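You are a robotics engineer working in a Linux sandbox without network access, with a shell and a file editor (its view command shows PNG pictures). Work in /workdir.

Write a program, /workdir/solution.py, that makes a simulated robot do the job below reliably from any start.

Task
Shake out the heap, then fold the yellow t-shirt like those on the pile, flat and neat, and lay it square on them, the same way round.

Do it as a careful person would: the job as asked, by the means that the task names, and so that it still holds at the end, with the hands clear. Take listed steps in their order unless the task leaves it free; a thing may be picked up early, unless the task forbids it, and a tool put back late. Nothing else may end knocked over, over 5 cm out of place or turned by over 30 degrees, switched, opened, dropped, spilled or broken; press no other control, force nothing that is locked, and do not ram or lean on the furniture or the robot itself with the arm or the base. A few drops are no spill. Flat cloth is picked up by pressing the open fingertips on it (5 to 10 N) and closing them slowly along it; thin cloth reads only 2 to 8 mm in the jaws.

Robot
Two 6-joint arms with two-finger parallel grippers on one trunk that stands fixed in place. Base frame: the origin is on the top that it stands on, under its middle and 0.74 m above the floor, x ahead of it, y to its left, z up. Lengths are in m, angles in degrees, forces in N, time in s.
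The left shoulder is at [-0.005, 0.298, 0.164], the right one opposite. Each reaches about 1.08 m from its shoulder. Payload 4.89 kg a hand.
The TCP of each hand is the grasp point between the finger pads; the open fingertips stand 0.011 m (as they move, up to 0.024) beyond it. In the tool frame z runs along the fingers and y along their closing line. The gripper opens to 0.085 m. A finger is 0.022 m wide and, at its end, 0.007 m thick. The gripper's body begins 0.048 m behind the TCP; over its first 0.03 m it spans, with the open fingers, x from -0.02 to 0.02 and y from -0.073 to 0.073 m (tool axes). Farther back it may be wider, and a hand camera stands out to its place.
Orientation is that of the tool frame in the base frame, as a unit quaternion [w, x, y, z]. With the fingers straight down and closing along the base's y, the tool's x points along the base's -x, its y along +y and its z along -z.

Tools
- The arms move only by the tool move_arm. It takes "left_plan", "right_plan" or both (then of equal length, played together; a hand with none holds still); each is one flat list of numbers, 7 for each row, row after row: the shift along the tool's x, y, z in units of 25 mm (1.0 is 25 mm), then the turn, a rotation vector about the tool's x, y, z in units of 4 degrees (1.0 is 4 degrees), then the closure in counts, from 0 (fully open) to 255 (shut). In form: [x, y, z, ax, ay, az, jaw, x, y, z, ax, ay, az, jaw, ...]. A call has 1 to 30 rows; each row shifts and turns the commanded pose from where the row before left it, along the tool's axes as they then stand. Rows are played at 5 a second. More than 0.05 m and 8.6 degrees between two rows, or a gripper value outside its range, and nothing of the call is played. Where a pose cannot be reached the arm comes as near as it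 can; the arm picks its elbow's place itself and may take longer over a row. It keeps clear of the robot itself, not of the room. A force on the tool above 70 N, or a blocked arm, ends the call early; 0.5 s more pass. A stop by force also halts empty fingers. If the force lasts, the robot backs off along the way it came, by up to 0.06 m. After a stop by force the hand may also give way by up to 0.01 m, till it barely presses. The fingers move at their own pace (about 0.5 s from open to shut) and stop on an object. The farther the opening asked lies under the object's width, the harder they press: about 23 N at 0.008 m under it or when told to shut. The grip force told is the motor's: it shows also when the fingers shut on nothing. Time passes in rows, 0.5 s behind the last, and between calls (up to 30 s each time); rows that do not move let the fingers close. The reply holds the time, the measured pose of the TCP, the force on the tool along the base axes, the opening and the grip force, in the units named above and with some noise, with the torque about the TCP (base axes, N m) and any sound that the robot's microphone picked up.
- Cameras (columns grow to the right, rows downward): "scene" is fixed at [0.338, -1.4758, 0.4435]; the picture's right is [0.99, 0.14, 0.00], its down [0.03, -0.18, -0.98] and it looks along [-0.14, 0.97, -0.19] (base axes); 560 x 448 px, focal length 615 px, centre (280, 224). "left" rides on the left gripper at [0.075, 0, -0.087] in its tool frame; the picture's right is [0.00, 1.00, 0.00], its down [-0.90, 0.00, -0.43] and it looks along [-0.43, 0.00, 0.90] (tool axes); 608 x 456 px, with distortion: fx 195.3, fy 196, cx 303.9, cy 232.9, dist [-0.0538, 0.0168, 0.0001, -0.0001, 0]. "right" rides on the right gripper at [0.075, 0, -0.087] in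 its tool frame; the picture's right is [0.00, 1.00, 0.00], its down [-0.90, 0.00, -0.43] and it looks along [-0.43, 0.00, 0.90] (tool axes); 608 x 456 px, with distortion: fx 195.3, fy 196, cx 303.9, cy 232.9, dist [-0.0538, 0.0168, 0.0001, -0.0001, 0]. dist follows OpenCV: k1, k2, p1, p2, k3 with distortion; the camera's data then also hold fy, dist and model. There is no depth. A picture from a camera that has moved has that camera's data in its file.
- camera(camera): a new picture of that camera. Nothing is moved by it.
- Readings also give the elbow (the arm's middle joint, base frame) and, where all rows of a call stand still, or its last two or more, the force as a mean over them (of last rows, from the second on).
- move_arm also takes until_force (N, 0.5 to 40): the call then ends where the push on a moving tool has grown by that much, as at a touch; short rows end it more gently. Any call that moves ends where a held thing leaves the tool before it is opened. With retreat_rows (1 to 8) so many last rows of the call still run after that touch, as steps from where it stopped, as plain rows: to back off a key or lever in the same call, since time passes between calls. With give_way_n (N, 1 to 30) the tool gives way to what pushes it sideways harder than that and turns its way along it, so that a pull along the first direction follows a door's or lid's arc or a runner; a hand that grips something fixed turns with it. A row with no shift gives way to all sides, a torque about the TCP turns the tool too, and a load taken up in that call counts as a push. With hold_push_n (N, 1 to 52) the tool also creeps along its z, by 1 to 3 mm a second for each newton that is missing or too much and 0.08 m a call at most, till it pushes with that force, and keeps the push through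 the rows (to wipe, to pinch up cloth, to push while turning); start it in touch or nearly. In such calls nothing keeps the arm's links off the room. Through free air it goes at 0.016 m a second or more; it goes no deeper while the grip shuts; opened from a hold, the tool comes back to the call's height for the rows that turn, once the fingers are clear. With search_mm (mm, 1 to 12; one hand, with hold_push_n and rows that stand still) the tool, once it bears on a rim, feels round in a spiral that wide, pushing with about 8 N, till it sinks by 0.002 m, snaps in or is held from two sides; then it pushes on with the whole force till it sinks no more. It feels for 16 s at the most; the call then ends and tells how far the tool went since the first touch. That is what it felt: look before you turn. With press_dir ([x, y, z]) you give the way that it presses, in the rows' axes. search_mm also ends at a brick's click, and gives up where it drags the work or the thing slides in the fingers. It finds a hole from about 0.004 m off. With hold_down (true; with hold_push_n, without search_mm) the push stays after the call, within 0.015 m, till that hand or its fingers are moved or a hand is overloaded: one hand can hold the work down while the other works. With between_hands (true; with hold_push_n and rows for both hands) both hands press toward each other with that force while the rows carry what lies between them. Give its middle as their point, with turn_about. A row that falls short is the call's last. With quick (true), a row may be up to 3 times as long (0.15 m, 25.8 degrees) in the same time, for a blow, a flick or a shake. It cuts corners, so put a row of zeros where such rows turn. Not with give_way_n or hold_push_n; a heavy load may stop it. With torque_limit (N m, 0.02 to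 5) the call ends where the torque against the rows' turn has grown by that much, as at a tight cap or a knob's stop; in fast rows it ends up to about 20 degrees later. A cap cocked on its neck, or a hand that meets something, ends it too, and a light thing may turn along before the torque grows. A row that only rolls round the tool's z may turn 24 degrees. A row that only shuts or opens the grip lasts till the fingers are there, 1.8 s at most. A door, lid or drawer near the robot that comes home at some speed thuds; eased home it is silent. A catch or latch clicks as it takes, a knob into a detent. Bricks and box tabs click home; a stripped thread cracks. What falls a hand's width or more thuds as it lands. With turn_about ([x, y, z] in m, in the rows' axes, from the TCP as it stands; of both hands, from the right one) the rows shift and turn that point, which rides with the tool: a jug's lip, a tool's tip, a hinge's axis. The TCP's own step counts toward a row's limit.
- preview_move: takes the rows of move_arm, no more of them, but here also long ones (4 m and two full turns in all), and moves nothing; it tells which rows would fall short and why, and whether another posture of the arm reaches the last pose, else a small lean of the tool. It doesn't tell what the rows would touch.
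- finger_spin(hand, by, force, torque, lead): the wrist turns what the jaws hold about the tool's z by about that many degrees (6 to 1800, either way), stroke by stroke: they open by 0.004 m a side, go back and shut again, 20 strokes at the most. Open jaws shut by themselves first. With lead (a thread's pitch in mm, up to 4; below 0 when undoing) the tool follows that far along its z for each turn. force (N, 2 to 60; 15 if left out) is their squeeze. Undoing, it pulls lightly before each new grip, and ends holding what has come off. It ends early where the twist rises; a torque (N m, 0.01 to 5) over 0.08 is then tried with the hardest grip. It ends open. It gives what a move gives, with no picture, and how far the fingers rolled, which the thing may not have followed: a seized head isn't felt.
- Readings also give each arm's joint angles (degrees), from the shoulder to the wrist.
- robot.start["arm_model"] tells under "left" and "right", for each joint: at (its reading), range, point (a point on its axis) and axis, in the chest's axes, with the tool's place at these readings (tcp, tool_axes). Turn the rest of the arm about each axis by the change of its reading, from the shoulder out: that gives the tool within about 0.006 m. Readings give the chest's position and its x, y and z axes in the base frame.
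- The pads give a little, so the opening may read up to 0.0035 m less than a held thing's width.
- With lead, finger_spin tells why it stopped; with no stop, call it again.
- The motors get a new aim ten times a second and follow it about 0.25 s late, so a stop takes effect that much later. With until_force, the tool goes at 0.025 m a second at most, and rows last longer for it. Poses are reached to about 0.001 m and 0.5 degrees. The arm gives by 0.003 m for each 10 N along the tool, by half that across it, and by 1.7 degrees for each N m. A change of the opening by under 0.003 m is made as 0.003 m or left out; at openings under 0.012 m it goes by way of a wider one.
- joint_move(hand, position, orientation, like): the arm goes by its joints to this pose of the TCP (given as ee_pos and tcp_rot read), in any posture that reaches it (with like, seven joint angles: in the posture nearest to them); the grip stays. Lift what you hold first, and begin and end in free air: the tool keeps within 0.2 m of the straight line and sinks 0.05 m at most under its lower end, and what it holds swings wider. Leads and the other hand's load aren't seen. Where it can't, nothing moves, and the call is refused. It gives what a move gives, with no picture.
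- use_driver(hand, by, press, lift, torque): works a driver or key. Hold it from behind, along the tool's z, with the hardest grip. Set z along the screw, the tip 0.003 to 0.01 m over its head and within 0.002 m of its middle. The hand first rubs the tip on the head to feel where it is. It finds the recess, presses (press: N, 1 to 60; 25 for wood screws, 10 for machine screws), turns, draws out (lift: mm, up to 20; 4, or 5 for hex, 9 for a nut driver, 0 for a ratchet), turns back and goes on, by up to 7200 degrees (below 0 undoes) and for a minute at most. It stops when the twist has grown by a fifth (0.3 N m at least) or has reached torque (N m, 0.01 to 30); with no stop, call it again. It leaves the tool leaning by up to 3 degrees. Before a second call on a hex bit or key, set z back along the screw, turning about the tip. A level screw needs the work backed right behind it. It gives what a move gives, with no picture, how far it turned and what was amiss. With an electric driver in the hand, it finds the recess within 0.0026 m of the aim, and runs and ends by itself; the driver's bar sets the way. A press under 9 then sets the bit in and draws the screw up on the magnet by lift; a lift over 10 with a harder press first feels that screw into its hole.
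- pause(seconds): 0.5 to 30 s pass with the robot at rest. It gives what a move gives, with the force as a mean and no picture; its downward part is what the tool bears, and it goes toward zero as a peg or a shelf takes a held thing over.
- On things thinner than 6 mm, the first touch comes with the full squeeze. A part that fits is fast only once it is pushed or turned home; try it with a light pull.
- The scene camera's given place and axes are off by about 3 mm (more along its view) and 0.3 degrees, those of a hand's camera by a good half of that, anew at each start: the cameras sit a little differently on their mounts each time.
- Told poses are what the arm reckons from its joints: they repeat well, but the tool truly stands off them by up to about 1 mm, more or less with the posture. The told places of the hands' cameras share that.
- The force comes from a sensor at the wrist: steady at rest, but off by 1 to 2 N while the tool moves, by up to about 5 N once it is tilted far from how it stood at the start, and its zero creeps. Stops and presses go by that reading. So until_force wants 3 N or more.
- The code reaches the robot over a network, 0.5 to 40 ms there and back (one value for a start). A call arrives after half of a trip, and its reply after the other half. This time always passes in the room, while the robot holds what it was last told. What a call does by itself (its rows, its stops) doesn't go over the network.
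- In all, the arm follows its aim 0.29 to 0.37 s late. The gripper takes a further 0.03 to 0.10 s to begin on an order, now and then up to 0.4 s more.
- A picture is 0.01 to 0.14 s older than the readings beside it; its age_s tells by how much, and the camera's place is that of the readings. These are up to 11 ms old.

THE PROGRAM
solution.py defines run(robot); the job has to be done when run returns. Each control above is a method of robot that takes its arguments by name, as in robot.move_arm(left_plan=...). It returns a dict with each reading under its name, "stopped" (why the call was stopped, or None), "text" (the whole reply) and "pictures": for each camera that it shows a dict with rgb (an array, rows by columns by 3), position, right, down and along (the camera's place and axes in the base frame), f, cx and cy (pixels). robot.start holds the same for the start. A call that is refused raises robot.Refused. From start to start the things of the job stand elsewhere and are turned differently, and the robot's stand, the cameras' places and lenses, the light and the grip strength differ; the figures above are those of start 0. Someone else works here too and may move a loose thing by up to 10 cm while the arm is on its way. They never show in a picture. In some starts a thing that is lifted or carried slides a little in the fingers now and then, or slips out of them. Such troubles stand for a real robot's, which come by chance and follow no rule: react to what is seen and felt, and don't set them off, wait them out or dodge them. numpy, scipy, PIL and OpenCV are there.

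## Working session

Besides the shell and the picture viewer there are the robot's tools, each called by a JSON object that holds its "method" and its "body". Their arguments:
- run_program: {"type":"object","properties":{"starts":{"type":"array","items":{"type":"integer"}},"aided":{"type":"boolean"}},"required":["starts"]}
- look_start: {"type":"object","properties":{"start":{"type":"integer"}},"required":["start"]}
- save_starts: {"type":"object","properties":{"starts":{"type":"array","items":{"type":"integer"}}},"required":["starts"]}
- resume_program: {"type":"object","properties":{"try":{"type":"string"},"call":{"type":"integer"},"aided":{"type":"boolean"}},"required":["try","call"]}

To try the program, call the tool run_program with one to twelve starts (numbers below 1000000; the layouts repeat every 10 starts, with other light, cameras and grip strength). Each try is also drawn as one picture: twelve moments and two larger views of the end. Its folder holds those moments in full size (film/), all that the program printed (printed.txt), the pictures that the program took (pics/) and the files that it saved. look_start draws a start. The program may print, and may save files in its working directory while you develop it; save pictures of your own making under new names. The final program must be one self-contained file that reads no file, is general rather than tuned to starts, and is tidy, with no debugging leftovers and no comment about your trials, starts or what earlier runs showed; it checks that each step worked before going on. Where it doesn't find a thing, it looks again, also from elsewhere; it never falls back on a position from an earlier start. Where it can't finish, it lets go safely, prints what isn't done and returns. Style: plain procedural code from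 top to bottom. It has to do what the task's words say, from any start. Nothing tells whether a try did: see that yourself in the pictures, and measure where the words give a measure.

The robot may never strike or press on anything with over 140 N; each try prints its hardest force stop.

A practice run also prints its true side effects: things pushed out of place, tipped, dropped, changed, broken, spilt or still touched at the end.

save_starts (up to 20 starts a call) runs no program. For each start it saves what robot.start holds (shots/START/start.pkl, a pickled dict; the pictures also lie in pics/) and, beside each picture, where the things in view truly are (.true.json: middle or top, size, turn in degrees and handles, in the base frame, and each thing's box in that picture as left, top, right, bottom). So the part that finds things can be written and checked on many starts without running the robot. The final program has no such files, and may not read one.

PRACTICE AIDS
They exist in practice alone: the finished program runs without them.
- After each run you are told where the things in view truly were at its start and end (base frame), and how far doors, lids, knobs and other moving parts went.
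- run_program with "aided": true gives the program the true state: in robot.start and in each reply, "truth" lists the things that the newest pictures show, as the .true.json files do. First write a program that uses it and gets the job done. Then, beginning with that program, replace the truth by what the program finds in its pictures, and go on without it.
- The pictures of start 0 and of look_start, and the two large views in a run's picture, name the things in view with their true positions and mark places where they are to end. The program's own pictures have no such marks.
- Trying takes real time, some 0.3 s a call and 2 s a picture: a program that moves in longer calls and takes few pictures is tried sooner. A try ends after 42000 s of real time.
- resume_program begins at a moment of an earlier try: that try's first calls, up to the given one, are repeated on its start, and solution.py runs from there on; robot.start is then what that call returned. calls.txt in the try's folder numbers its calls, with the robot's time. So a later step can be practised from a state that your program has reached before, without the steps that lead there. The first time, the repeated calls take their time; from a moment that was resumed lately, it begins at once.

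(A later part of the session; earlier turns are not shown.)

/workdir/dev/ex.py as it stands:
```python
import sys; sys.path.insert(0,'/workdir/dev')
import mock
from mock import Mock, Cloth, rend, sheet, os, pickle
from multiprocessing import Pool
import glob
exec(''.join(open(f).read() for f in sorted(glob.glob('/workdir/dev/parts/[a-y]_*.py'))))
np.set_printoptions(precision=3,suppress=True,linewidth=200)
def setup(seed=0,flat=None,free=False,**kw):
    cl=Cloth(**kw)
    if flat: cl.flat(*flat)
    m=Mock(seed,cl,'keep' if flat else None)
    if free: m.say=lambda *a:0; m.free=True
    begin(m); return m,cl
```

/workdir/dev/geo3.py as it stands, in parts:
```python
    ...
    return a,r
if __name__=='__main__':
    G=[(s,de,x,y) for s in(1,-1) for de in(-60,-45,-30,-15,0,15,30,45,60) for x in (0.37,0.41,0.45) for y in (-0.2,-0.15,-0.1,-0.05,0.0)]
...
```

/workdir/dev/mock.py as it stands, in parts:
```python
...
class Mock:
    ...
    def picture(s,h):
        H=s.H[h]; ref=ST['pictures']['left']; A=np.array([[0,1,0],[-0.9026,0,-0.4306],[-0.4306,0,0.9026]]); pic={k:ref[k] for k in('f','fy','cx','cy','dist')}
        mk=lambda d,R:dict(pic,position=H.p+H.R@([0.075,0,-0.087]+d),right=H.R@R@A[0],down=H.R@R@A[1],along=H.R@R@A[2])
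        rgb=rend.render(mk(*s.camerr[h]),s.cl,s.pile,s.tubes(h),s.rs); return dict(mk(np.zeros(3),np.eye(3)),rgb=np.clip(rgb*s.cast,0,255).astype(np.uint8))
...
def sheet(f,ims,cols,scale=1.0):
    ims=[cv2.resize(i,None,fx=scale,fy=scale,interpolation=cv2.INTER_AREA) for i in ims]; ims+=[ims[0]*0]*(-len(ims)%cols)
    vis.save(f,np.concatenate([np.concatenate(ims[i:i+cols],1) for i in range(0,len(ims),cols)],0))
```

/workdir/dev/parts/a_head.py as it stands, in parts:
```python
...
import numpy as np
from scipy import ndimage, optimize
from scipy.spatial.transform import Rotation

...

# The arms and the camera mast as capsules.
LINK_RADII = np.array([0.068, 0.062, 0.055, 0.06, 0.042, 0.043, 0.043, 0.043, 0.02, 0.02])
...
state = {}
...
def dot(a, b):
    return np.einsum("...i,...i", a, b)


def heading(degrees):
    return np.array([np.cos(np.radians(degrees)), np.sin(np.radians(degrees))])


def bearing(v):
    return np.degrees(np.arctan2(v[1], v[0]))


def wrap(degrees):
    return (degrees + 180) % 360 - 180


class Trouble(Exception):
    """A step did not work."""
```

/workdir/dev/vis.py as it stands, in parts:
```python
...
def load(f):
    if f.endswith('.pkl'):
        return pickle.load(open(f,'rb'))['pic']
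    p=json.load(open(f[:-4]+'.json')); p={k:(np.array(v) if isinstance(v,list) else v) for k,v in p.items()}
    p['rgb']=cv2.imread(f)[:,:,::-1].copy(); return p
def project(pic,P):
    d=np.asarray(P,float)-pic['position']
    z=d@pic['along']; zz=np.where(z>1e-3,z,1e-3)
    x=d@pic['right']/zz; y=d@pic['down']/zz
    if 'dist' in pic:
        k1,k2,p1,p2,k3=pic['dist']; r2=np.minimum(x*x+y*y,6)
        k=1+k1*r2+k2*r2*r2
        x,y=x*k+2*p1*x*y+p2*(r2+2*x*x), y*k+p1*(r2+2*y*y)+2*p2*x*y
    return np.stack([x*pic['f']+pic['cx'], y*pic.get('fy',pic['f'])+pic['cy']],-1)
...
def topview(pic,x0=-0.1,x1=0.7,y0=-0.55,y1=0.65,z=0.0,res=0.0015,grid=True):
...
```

View /tmp/a.png

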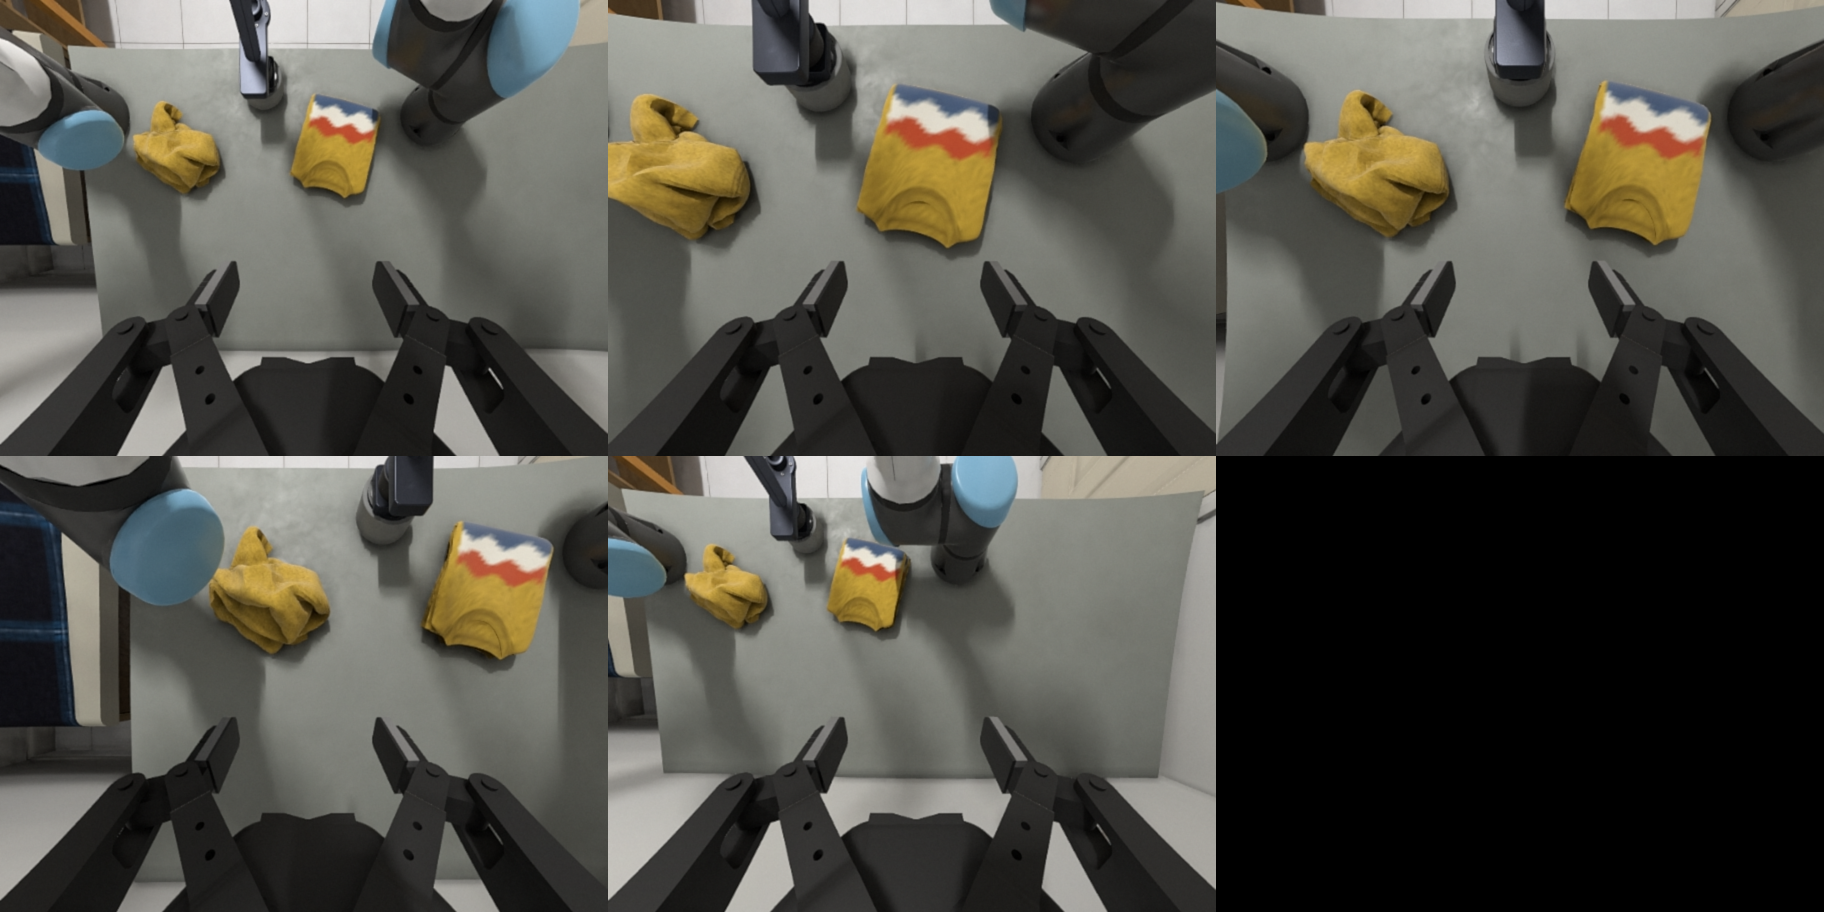

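```bash
cd /workdir/dev; cat > parts/d_see.py <<'E'


# ---------------------------------------------------------------- seeing

def project(picture, points):
    ray = points - picture["position"]
    depth = np.maximum(ray @ picture["along"], 1e-3)
    x, y = ray @ picture["right"] / depth, ray @ picture["down"] / depth
    square = np.minimum(x * x + y * y, 6)
    bend = 1 + picture["dist"][0] * square + picture["dist"][1] * square ** 2
    return ((x * bend * picture["f"] + picture["cx"]).astype(np.float32),
            (y * bend * picture["fy"] + picture["cy"]).astype(np.float32))


def morph(mask, operation, radius):
    kernel = cv2.getStructuringElement(cv2.MORPH_ELLIPSE, (2 * round(radius / CELL) + 1,) * 2)
    return cv2.morphologyEx(mask.astype(np.uint8), operation, kernel) > 0


def cells(points):
    return (points - GRID[0, 0]) / CELL


def signed_distance(mask):
    """For each cell, how far it lies outside of the mask (m); negative inside."""
    outside = cv2.distanceTransform((~mask).astype(np.uint8), cv2.DIST_L2, 5)
    inside = cv2.distanceTransform(mask.astype(np.uint8), cv2.DIST_L2, 5)
    return CELL * np.where(mask, 0.5 - inside, outside - 0.5)


def sample(field, points):
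    return ndimage.map_coordinates(field, cells(points).T, order=1, mode="nearest")


def filled(polygon):
    corners = np.round(16 * cells(polygon)[:, ::-1]).astype(np.int32)
    return cv2.fillPoly(np.zeros(GRID.shape[:2], np.uint8), [corners], 1, shift=4) > 0


def top_view(picture, height):
    """The picture laid on the table's grid at this height, sorted into colours."""
    column, row = project(picture, np.dstack([GRID, np.full(GRID.shape[:2], height)]))
    rows, columns = picture["rgb"].shape[:2]
    seen = (column > 1) & (column < columns - 2) & (row > 1) & (row < rows - 2)
    rgb = cv2.remap(picture["rgb"], column, row, cv2.INTER_LINEAR).astype(np.float32)
    rgb = cv2.GaussianBlur(rgb, (0, 0), 0.6) + 4
    table = seen & (rgb.max(2) < 1.35 * rgb.min(2)) & (rgb.sum(2) > 150)
    if table.sum() < 100:
        raise Trouble("the camera does not see the table")
    red, green, blue = np.moveaxis(rgb / np.median(rgb[table], 0), 2, 0)
    warm = seen & (red > 1.6 * blue) & (red > 0.3)
    near = seen & (signed_distance(warm) < 0.05)
    bluish = near & (blue > 1.3 * red) & (blue < 2.2 * red) & (blue > 0.45) & (green < 0.9 * blue)
    white = near & (red > 1.42) & (blue > 1.25)
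    cloth = ndimage.binary_fill_holes(morph(warm | bluish | white, cv2.MORPH_CLOSE, 0.006))
    dark = morph(red + green + blue < 1.15, cv2.MORPH_DILATE, 0.004)
    return {"cloth": morph(cloth, cv2.MORPH_OPEN, 0.004), "seen": seen, "dark": dark,
            "red": morph(warm & (green < 0.58 * red), cv2.MORPH_OPEN, 0.004),
            "eye": np.array(picture["position"]), "height": height}


def patches(view, without=False):
    """The separate pieces of cloth in a view, the largest first."""
    labels, count = ndimage.label(morph(view["cloth"] & ~np.bool_(without), cv2.MORPH_OPEN, 0.004))
    found = []
    for label in range(1, count + 1):
        mask = labels == label
        if mask.sum() * CELL ** 2 < 0.006:
            continue
        contour = max(cv2.findContours(mask.astype(np.uint8), cv2.RETR_EXTERNAL, cv2.CHAIN_APPROX_NONE)[0], key=len)
        found.append({"points": GRID[mask], "outline": GRID[contour[::4, 0, 1], contour[::4, 0, 0]],
                      "distance": signed_distance(mask), "red": GRID[mask & view["red"]],
                      "centre": GRID[mask].mean(0), "area": mask.sum() * CELL ** 2,
                      "whole": view["seen"][morph(mask, cv2.MORPH_DILATE, 0.004)].all()})
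    return sorted(found, key=lambda patch: -patch["area"])


def measure(patch, rough):
    """A patch as a box that is headed roughly this way: where its ends are, its size and how ragged it is."""
    points, direction, middle = patch["points"], rough, patch["centre"]
    for _ in range(3):
        along, across = (points - middle) @ heading(direction), (points - middle) @ heading(direction + 90)
        stations = np.linspace(along.min() + 0.025, along.max() - 0.04, 14)
        slices = [across[np.abs(along - station) < 0.004] for station in stations]
        low, high = np.array([s.min() for s in slices]), np.array([s.max() for s in slices])
        slope, offset = stats.theilslopes((low + high) / 2, stations)[:2]
        middle = middle + offset * heading(direction + 90)
        direction += np.degrees(np.arctan(slope))
    width = np.median(high - low) + CELL / 2
    back = np.median([along[np.abs(across - lane * width) < 0.004].min() for lane in (-0.3, -0.15, 0, 0.15, 0.3)])
    front = np.mean([along[across * side > 0].max() for side in (1, -1)])
    return {"heading": direction, "back": middle + back * heading(direction), "length": front - back, "width": width,
            "centre": middle + (back + front) / 2 * heading(direction),
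            "ragged": max(np.abs(across).max() - width / 2, back - along.min()),
            "fill": patch["area"] / (width * (front - back))}


def corners(box):
    along, across = heading(box["heading"]) * box["length"] / 2, heading(box["heading"] + 90) * box["width"] / 2
    return box["centre"] + np.array([along + across, along - across, -along - across, across - along])


def as_packet(patch):
    """A folded shirt's box, headed toward its collar, or None if the patch is no folded shirt."""
    if len(patch["red"]) * CELL ** 2 < 0.0012:
        return None
    axis = bearing(np.linalg.eigh(np.cov(patch["red"].T))[1][:, 0])
    if (patch["centre"] - patch["red"].mean(0)) @ heading(axis) < 0:
        axis += 180
    box = measure(patch, wrap(axis))
    return box if box["fill"] > 0.85 and box["ragged"] < 0.03 else None


def pile_shadow(view):
    """The cells of a view that the pile covers."""
    foot = corners(state["pile"])
    eye = view["eye"]
    top = eye[:2] + (foot - eye[:2]) * (eye[2] - view["height"]) / (eye[2] - PILE_TOP)
    hull = cv2.convexHull(np.vstack([foot, top]).astype(np.float32))[:, 0]
    return morph(filled(hull), cv2.MORPH_DILATE, 0.012)


def place(pose, points):
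    """Where points of the pattern lie for a pose (x, y, collar's heading, then perhaps a fold line)."""
    points = np.array(points, float)
    if len(pose) > 3:
        normal = heading(pose[3])
        points = points - 2 * np.maximum(points @ normal - pose[4], 0)[..., None] * normal
    return pose[:2] + points @ np.array([heading(pose[2] - 90), -heading(pose[2])])


def misfit(pose, patch):
    """Distances from the patch's outline to the pattern's, and of the pattern's beyond the patch."""
    points = (patch["outline"] - pose[:2]) @ np.array([heading(pose[2] - 90), -heading(pose[2])]).T
    distance = sample(state["pattern"], points + PATTERN_ORIGIN)
    if len(pose) > 3:
        normal = heading(pose[3])
        beyond = points @ normal - pose[4]
        mirrored = sample(state["pattern"], points - 2 * beyond[:, None] * normal + PATTERN_ORIGIN)
        distance = np.maximum(np.minimum(distance, mirrored), beyond)
    return np.concatenate([distance + CELL / 2, np.maximum(sample(patch["distance"], place(pose, state["rim"])), 0)])


def refine(pose, patch):
    """The nearest pose that fits the patch best, and the root mean square of what is left."""
    scale = np.array([0.01, 0.01, 3, 3, 0.01])[:len(pose)]
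    shift = optimize.least_squares(lambda s: misfit(pose + (s - 50) * scale, patch), np.full(len(pose), 50.0),
                                   diff_step=1e-3, loss="soft_l1", f_scale=0.004, max_nfev=25).x
    pose = pose + (shift - 50) * scale
    return pose, np.sqrt(np.mean(misfit(pose, patch) ** 2))


def recognise(patch, folds):
    """Fit the pattern to a patch, starting from each of these fold lines; an empty one stands for none."""
    fits = []
    for fold in folds:
        guesses = []
        for direction in range(0, 360, 15):
            pose = np.array([0, 0, direction, *fold], float)
            pose[:2] = patch["centre"] - place(pose, state["rim"]).mean(0)
            guesses.append(pose)
        guesses.sort(key=lambda guess: np.abs(misfit(guess, patch)).sum())
        fits += [refine(guess, patch) for guess in guesses[:3]]
    return min(fits, key=lambda fit: fit[1])


def tip_near(patch, point, outward):
    """The point of the outline near this one that stands out farthest."""
    offsets = patch["outline"] - point
    return patch["outline"][np.argmax(offsets @ outward - 8 * dot(offsets, offsets))]


def draw_pattern():
    half = np.array([(0.0, 0.018), (0.03, 0.014), NECK, SHOULDER, SLEEVE, CUFF, ARMPIT, HEM])
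    polygon = np.vstack([half, half[:0:-1] * [-1, 1]])
    state["pattern"] = signed_distance(filled(polygon + PATTERN_ORIGIN))
    state["rim"] = np.vstack([np.linspace(a, b, int(np.linalg.norm(b - a) / 0.015) + 1, endpoint=False)
                              for a, b in zip(polygon, np.roll(polygon, -1, 0))])
E
python3 - <<'E'
import re
p='/workdir/dev/parts/a_head.py'; s=open(p).read()
s=s.replace("from scipy import ndimage, optimize\n","from scipy import ndimage, optimize, stats\n")
s=s.replace("# The arms and the camera mast","""# The table's top as a grid of cells.
CELL = 0.002
GRID = np.stack(np.meshgrid(np.arange(-0.09, 0.69, CELL), np.arange(-0.47, 0.55, CELL), indexing="ij"), -1)
PILE_TOP = 0.042

# Half of the shirt's pattern: across from its middle, and down from the top of its collar.
NECK, SHOULDER, SLEEVE = (0.052, 0.0), (0.135, 0.038), (0.243, 0.11)
CUFF, ARMPIT, HEM = (0.19, 0.187), (0.158, 0.178), (0.157, 0.415)
PATTERN_ORIGIN = np.array([0.3, -0.17])

# The arms and the camera mast""")
open(p,'w').write(s)
E
cat > t1.py <<'E'
from ex import *
import vis
draw_pattern()
def line(a,b):
    a,b=np.array(a),np.array(b); n=bearing(b-a)+90
    if heading(n)@(np.array([0,0.0])-a)>0: n+=180
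    return (n,heading(n)@a)
M=np.array([-1,1])
FOLDS=[line(HEM*M,SLEEVE),line(HEM,SLEEVE*M),(0,0),(180,0),line(HEM*M,NECK),line(HEM,NECK*M)]
def draw(pic,patch,fits,txt):
    im=vis.topview(pic,0.15,0.7,-0.42,0.33,z=0.004,res=0.002,grid=False)[:275,:375].copy(); px=lambda p:(int((p[1]+0.42)/0.002),int((p[0]-0.15)/0.002))
    for p in patch['outline']: cv2.circle(im,px(p),0,(255,255,255))
    for p in patch['red'][::7]: cv2.circle(im,px(p),0,(0,255,0))
    for (pose,e),c in zip(fits,[(255,0,255),(0,0,255)]):
        if e==min(f[1] for f in fits):
            for p in place(pose,state['rim']): cv2.circle(im,px(p),1,c,-1)
    cv2.putText(im,txt+' '+' '.join('%.1f'%(f[1]*1000) for f in fits),(3,12),0,0.45,(0,0,0)); return im
if __name__=='__main__':
    ims=[]
    for k,tag in [(k,'c3flat') for k in range(12,24)]+[(k,'c5flat') for k in(14,16,18)]+[(k,'c4flat') for k in(14,16,12)]+[(16,'c2flat'),(12,'c2flat')]:
        pic=vis.load(sorted(glob.glob(f'../runs/006_start{k}/snap_*{tag}_left.pkl'))[0]); t=time.time()
        v=top_view(pic,0.004); P=[p for p in patches(v) if p['centre'][0]>0.3][0]; t1=time.time()
        fits=[recognise(P,[()]),recognise(P,FOLDS)]; print(k,tag,round(P['area'],4),len(P['red']),fits,'%.2f %.2f'%(t1-t,time.time()-t1))
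        ims.append(draw(pic,P,fits,f'{k}{tag}'))
    sheet('/tmp/a.png',ims,5)
    for f in sorted(glob.glob('../runs/003_start0/snap*pkl')):
        print([as_packet(p) for p in patches(top_view(vis.load(f),0.038))])
E
python3 t1.py
```

```text
12 c3flat 0.0782 0 [(array([  0.424,  -0.129, 194.745]), np.float32(0.045394275)), (array([  0.695,   0.124,  78.921, -13.234,  -0.065]), np.float64(0.007026367917859215))] 0.16 1.24
13 c3flat 0.0745 0 [(array([  0.429,  -0.123, 195.931]), np.float32(0.044881985)), (array([  0.574,   0.119, 104.189,  13.671,   0.072]), np.float64(0.00938945346118608))] 0.14 1.44
14 c3flat 0.0579 350 [(array([  0.471,  -0.08 , 172.357]), np.float32(0.04616314)), (array([  0.504,   0.027, 143.909,  55.566,   0.167]), np.float64(0.018660055478791744))] 0.12 1.20
15 c3flat 0.0777 0 [(array([  0.42 ,  -0.11 , 191.434]), np.float32(0.045353122)), (array([  0.707,   0.127,  78.508, -11.615,  -0.066]), np.float64(0.0061945575448723355))] 0.12 1.25
16 c3flat 0.0925 738 [(array([  0.414,   0.046, 143.392]), np.float32(0.0368252)), (array([  0.44 ,   0.053, 143.169,  51.275,   0.209]), np.float64(0.007045821338515412))] 0.12 1.16
17 c3flat 0.0781 892 [(array([  0.417,  -0.012, 152.162]), np.float32(0.04627534)), (array([  0.443,   0.023, 143.715,  53.062,   0.197]), np.float64(0.00991648640402421))] 0.13 1.23
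18 c3flat 0.092 782 [(array([  0.403,   0.036, 144.458]), np.float32(0.037399117)), (array([  0.437,   0.046, 145.733,  52.257,   0.204]), np.float64(0.007925797196074457))] 0.14 1.07
19 c3flat 0.0904 837 [(array([  0.395,   0.038, 144.267]), np.float32(0.039919615)), (array([  0.436,   0.051, 145.685,  52.181,   0.195]), np.float64(0.008324557728626699))] 0.12 1.22
20 c3flat 0.0597 0 [(array([  0.47 ,  -0.07 , 179.477]), np.float32(0.04433072)), (array([ 0.665,  0.132, 87.162, -0.014,  0.001]), np.float64(0.013334599708765838))] 0.17 1.52
21 c3flat 0.0771 0 [(array([  0.425,  -0.123, 192.931]), np.float32(0.045593914)), (array([ 0.679,  0.125, 83.419, -8.648, -0.051]), np.float64(0.004878907909462453))] 0.14 1.54
22 c3flat 0.0771 224 [(array([  0.424,  -0.121, 201.453]), np.float32(0.04454381)), (array([  0.734,   0.128,  73.747, -15.768,  -0.085]), np.float64(0.011514789669770289))] 0.14 1.26
23 c3flat 0.0592 46 [(array([  0.472,  -0.079, 180.954]), np.float32(0.042516604)), (array([ 0.656,  0.133, 91.896,  0.34 ,  0.003]), np.float64(0.013946561612088348))] 0.14 1.22
14 c5flat 0.0966 735 [(array([ 0.677, -0.081, -1.341]), np.float32(0.036509402)), (array([  0.463,  -0.23 , 265.772,  86.624,   0.291]), np.float64(0.014972000953108487))] 0.14 1.38
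16 c5flat 0.09 489 [(array([  0.302,  -0.032, 168.624]), np.float32(0.038570415)), (array([ 0.517,  0.071, 86.352, 82.955,  0.283]), np.float64(0.01607731601751152))] 0.13 1.21
18 c5flat 0.0958 726 [(array([  0.275,  -0.126, 193.577]), np.float32(0.034129128)), (array([  0.497,  -0.231, 274.427,  93.815,   0.303]), np.float64(0.017042829568938777))] 0.12 1.27
14 c4flat 0.0844 0 [(array([  0.593,  -0.26 , 284.532]), np.float32(0.040159814)), (array([  0.414,   0.063, 147.043,  53.36 ,   0.223]), np.float64(0.02014250773222333))] 0.12 1.19
16 c4flat 0.0787 0 [(array([  0.431,  -0.028, 157.212]), np.float32(0.042734772)), (array([  0.485,  -0.077, 173.988,  85.2  ,   0.173]), np.float64(0.012390586382862445))] 0.13 1.29
12 c4flat 0.0463 0 [(array([ 0.433, -0.229, 90.747]), np.float32(0.05790483)), (array([  0.24 ,  -0.208, 177.667,  -0.029,   0.001]), np.float64(0.02719853132922695))] 0.12 1.52
16 c2flat 0.0469 0 [(array([  0.34 ,  -0.156, 184.224]), np.float32(0.08285052)), (array([ 0.546, -0.179, -5.213, 69.945,  0.19 ]), np.float64(0.030947754649654127))] 0.14 1.62
12 c2flat 0.0658 0 [(array([  0.286,  -0.208, 200.385]), np.float32(0.068350464)), (array([ 0.601,  0.033, 78.596, -0.795,  0.   ]), np.float64(0.014142464291395238))] 0.15 1.50
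[{'heading': np.float64(-14.191062633679241), 'back': array([0.052, 0.201]), 'length': np.float64(0.2135990008281015), 'width': np.float64(0.178772123056738), 'centre': array([0.156, 0.175]), 'ragged': np.float64(0.0019253786330306333), 'fill': np.float64(0.9454886198586188)}, None]
[None, None]
[{'heading': np.float64(-14.996665428815335), 'back': array([0.054, 0.2  ]), 'length': np.float64(0.21083166075464727), 'width': np.float64(0.17756376741854096), 'centre': array([0.155, 0.173]), 'ragged': np.float64(0.0050482413589858915), 'fill': np.float64(0.9487108480207647)}, None]
[{'heading': np.float64(-16.504360977429336), 'back': array([0.055, 0.198]), 'length': np.float64(0.2139540425402806), 'width': np.float64(0.18519576722321118), 'centre': array([0.158, 0.167]), 'ragged': np.float64(0.005729852435822511), 'fill': np.float64(0.9398490771163917)}, None]
[None, None, None]
```

View /tmp/a.png

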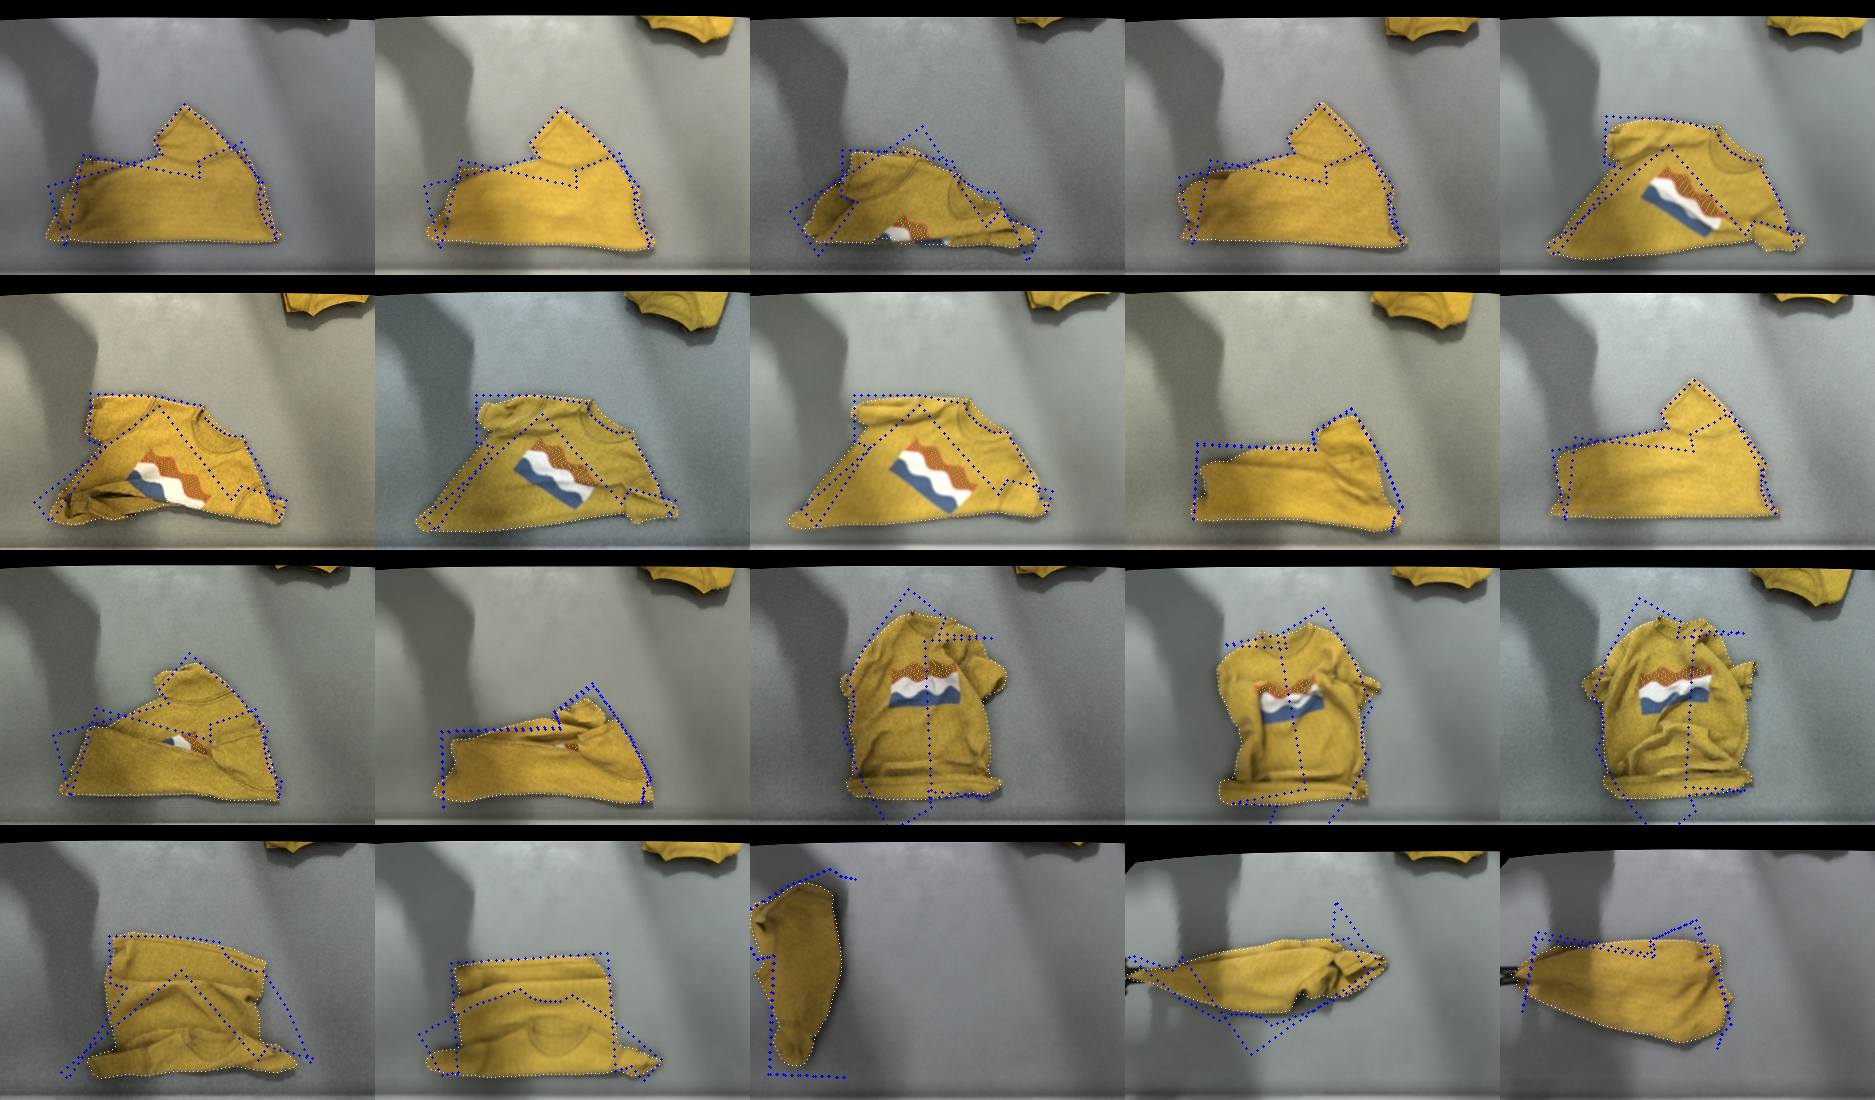

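```bash
cd /workdir/dev; cat > t2.py <<'E'
from ex import *
import vis
ims=[]
for f in sorted(glob.glob('../runs/003_start0/snap*pkl')):
    pic=vis.load(f); v=top_view(pic,0.038); column,row=project(pic,np.dstack([GRID,np.full(GRID.shape[:2],0.038)])); im=cv2.remap(pic['rgb'],column,row,1)
    e=v['cloth']&~morph(v['cloth'],cv2.MORPH_ERODE,0.002); im2=im.copy(); im2[e]=(255,0,255); im2[v['red']]=(0,255,0); ims.append(im2[:220,50:450])
    print([im[i,j].tolist() for i,j in ((80,335),(85,365),(88,372))], np.median(im[200:300,200:300].reshape(-1,3),0))
sheet('/tmp/a.png',ims,2,2)
E
python3 t2.py
```

```text
[[72, 91, 119], [42, 53, 70], [77, 69, 48]] [131. 133. 125.]
[[72, 90, 116], [36, 44, 57], [69, 61, 39]] [44. 43. 42.]
[[72, 87, 112], [79, 93, 114], [126, 117, 92]] [115. 116. 109.]
[[82, 97, 120], [91, 103, 123], [133, 125, 105]] [122. 123. 116.]
[[78, 95, 121], [64, 79, 101], [89, 78, 57]] [135. 137. 129.]
```

View /tmp/a.png

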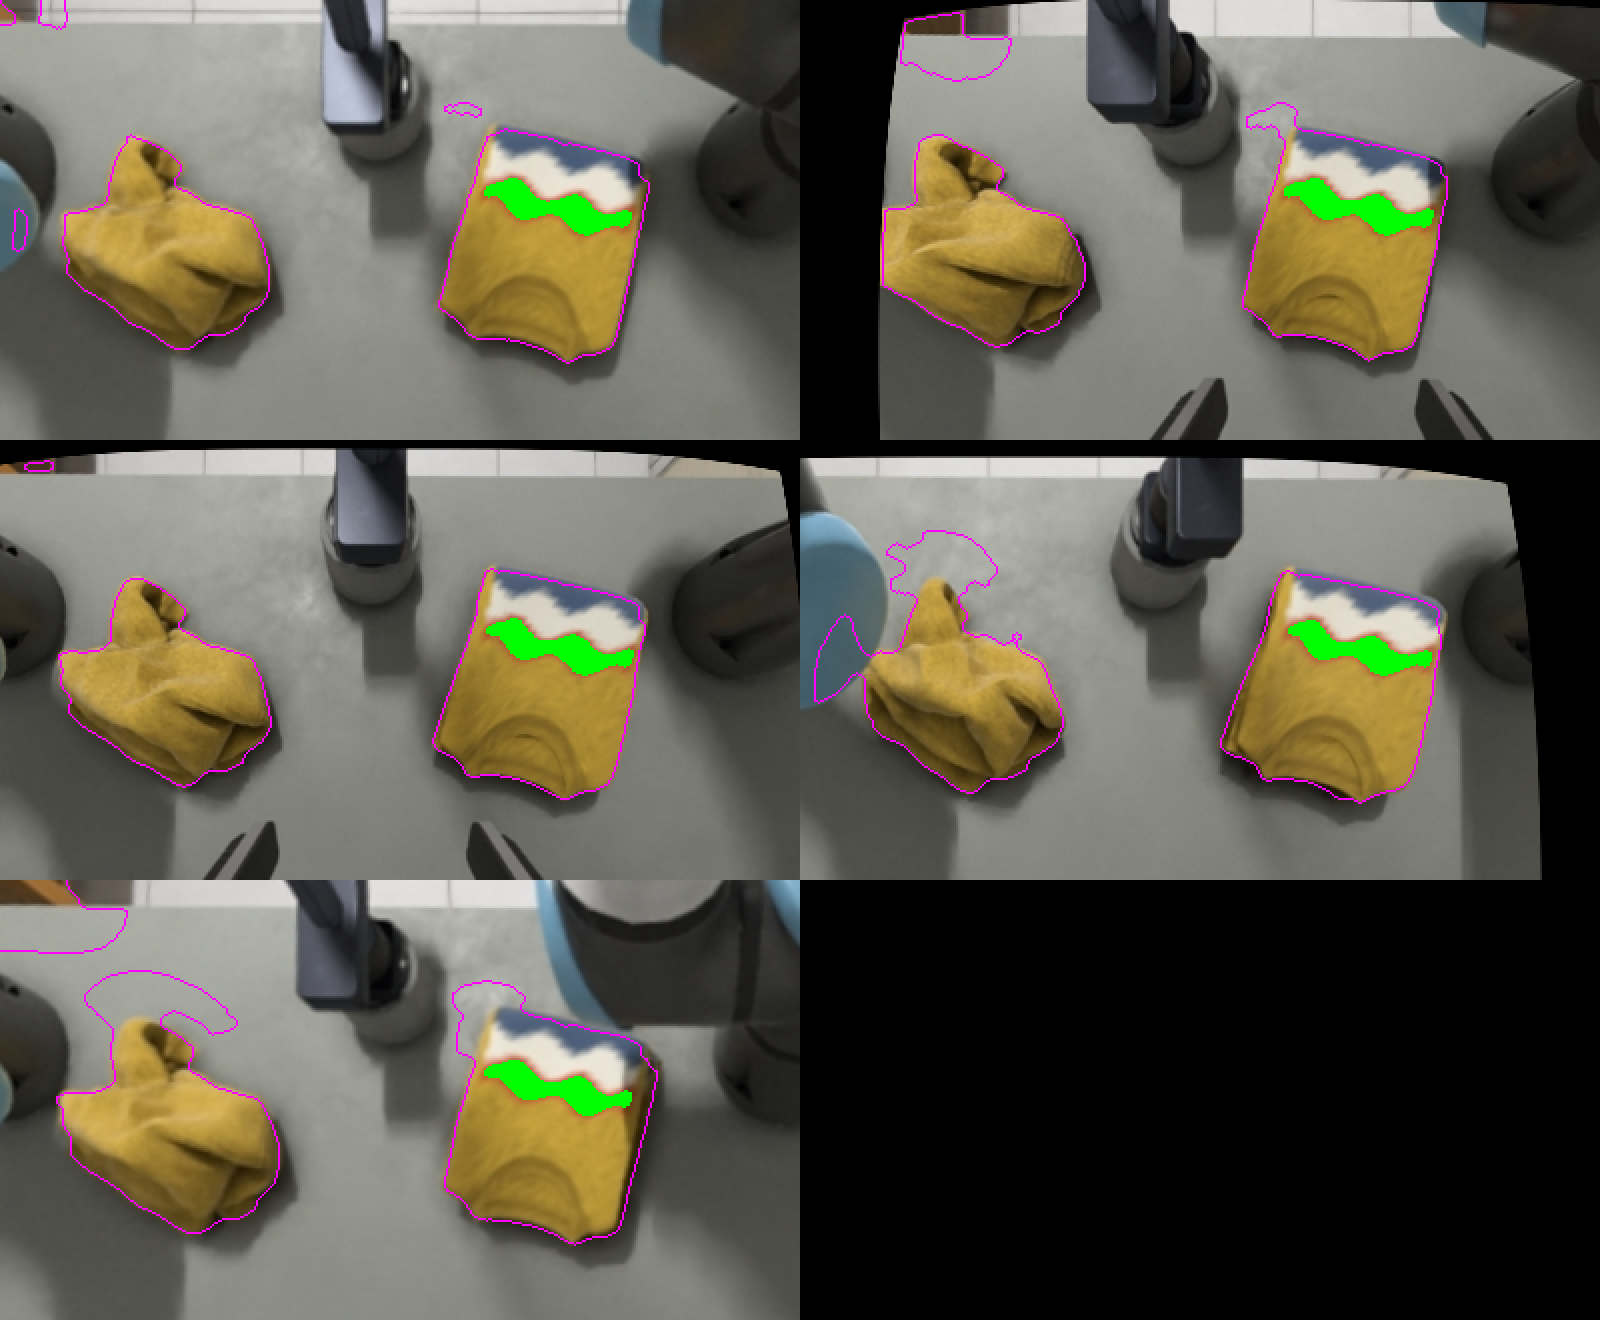

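```bash
cd /workdir/dev; python3 - <<'E'
p='/workdir/dev/parts/d_see.py'; s=open(p).read()
a=s.index('    near = seen & (signed_distance(warm)'); b=s.index('def patches')
s=s[:a]+'''    red_band = morph(warm & (green < 0.58 * red), cv2.MORPH_OPEN, 0.004)
    blue_band = seen & (blue > 1.22 * red) & (green < 1.38 * red) & (blue > 0.4) & (signed_distance(red_band) < 0.07)
    stripes = morph(red_band | morph(blue_band, cv2.MORPH_OPEN, 0.004), cv2.MORPH_CLOSE, 0.026)
    cloth = ndimage.binary_fill_holes(morph(warm | stripes, cv2.MORPH_CLOSE, 0.006))
    return {"cloth": morph(cloth, cv2.MORPH_OPEN, 0.004), "red": red_band, "seen": seen,
            "dark": morph(red + green + blue < 1.15, cv2.MORPH_DILATE, 0.004),
            "eye": np.array(picture["position"]), "height": height}


'''+s[b:]
open(p,'w').write(s)
p='/workdir/dev/parts/a_head.py'; s=open(p).read()
s=s.replace("np.arange(-0.09, 0.69, CELL)","np.arange(-0.07, 0.696, CELL)")
open(p,'w').write(s)
E
cat > t2.py <<'E'
from ex import *
import vis
ims=[]
fs=sorted(glob.glob('../runs/003_start0/snap*pkl'))+sorted(glob.glob('../runs/006_*/snap*heap*pkl'))+sorted(glob.glob('../runs/006_start1[479]/snap*c2flat*pkl'))
for f in fs:
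    pic=vis.load(f); v=top_view(pic,0.038); column,row=project(pic,np.dstack([GRID,np.full(GRID.shape[:2],0.038)])); im=cv2.remap(pic['rgb'],column,row,1)
    e=v['cloth']&~morph(v['cloth'],cv2.MORPH_ERODE,0.002); im2=im.copy(); im2[e]=(255,0,255); im2[v['red']]=(0,255,0); ims.append(im2[:220,50:450] if 'c2' not in f else im2[130:350,:400])
    print([b and {k:np.round(x,3).tolist() for k,x in b.items()} for b in map(as_packet,patches(v))])
sheet('/tmp/a.png',ims,4,1.2)
E
python3 t2.py
```

```text
[{'heading': -14.05, 'back': [0.051, 0.201], 'length': 0.215, 'width': 0.179, 'centre': [0.155, 0.175], 'ragged': 0.002, 'fill': 0.946}, None]
[{'heading': -13.669, 'back': [0.052, 0.201], 'length': 0.212, 'width': 0.177, 'centre': [0.155, 0.176], 'ragged': 0.002, 'fill': 0.94}, None]
[{'heading': -14.985, 'back': [0.053, 0.201], 'length': 0.212, 'width': 0.178, 'centre': [0.155, 0.173], 'ragged': 0.005, 'fill': 0.95}, None]
[{'heading': -16.39, 'back': [0.055, 0.198], 'length': 0.215, 'width': 0.185, 'centre': [0.158, 0.168], 'ragged': 0.006, 'fill': 0.941}, None]
[{'heading': -15.422, 'back': [0.053, 0.209], 'length': 0.214, 'width': 0.184, 'centre': [0.157, 0.18], 'ragged': 0.019, 'fill': 0.94}, None]
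[None, None]
[None, None]
[None, None]
[None, None]
[None, None]
[None, None]
[None, None]
[None, None]
[{'heading': 12.532, 'back': [0.093, 0.13], 'length': 0.17, 'width': 0.172, 'centre': [0.176, 0.149], 'ragged': 0.026, 'fill': 0.864}, None]
[None, None]
[None, None]
[None, None]
[{'heading': 85.498, 'back': [0.426, -0.358], 'length': 0.386, 'width': 0.102, 'centre': [0.441, -0.166], 'ragged': 0.018, 'fill': 0.951}]
[None]
[None]
```

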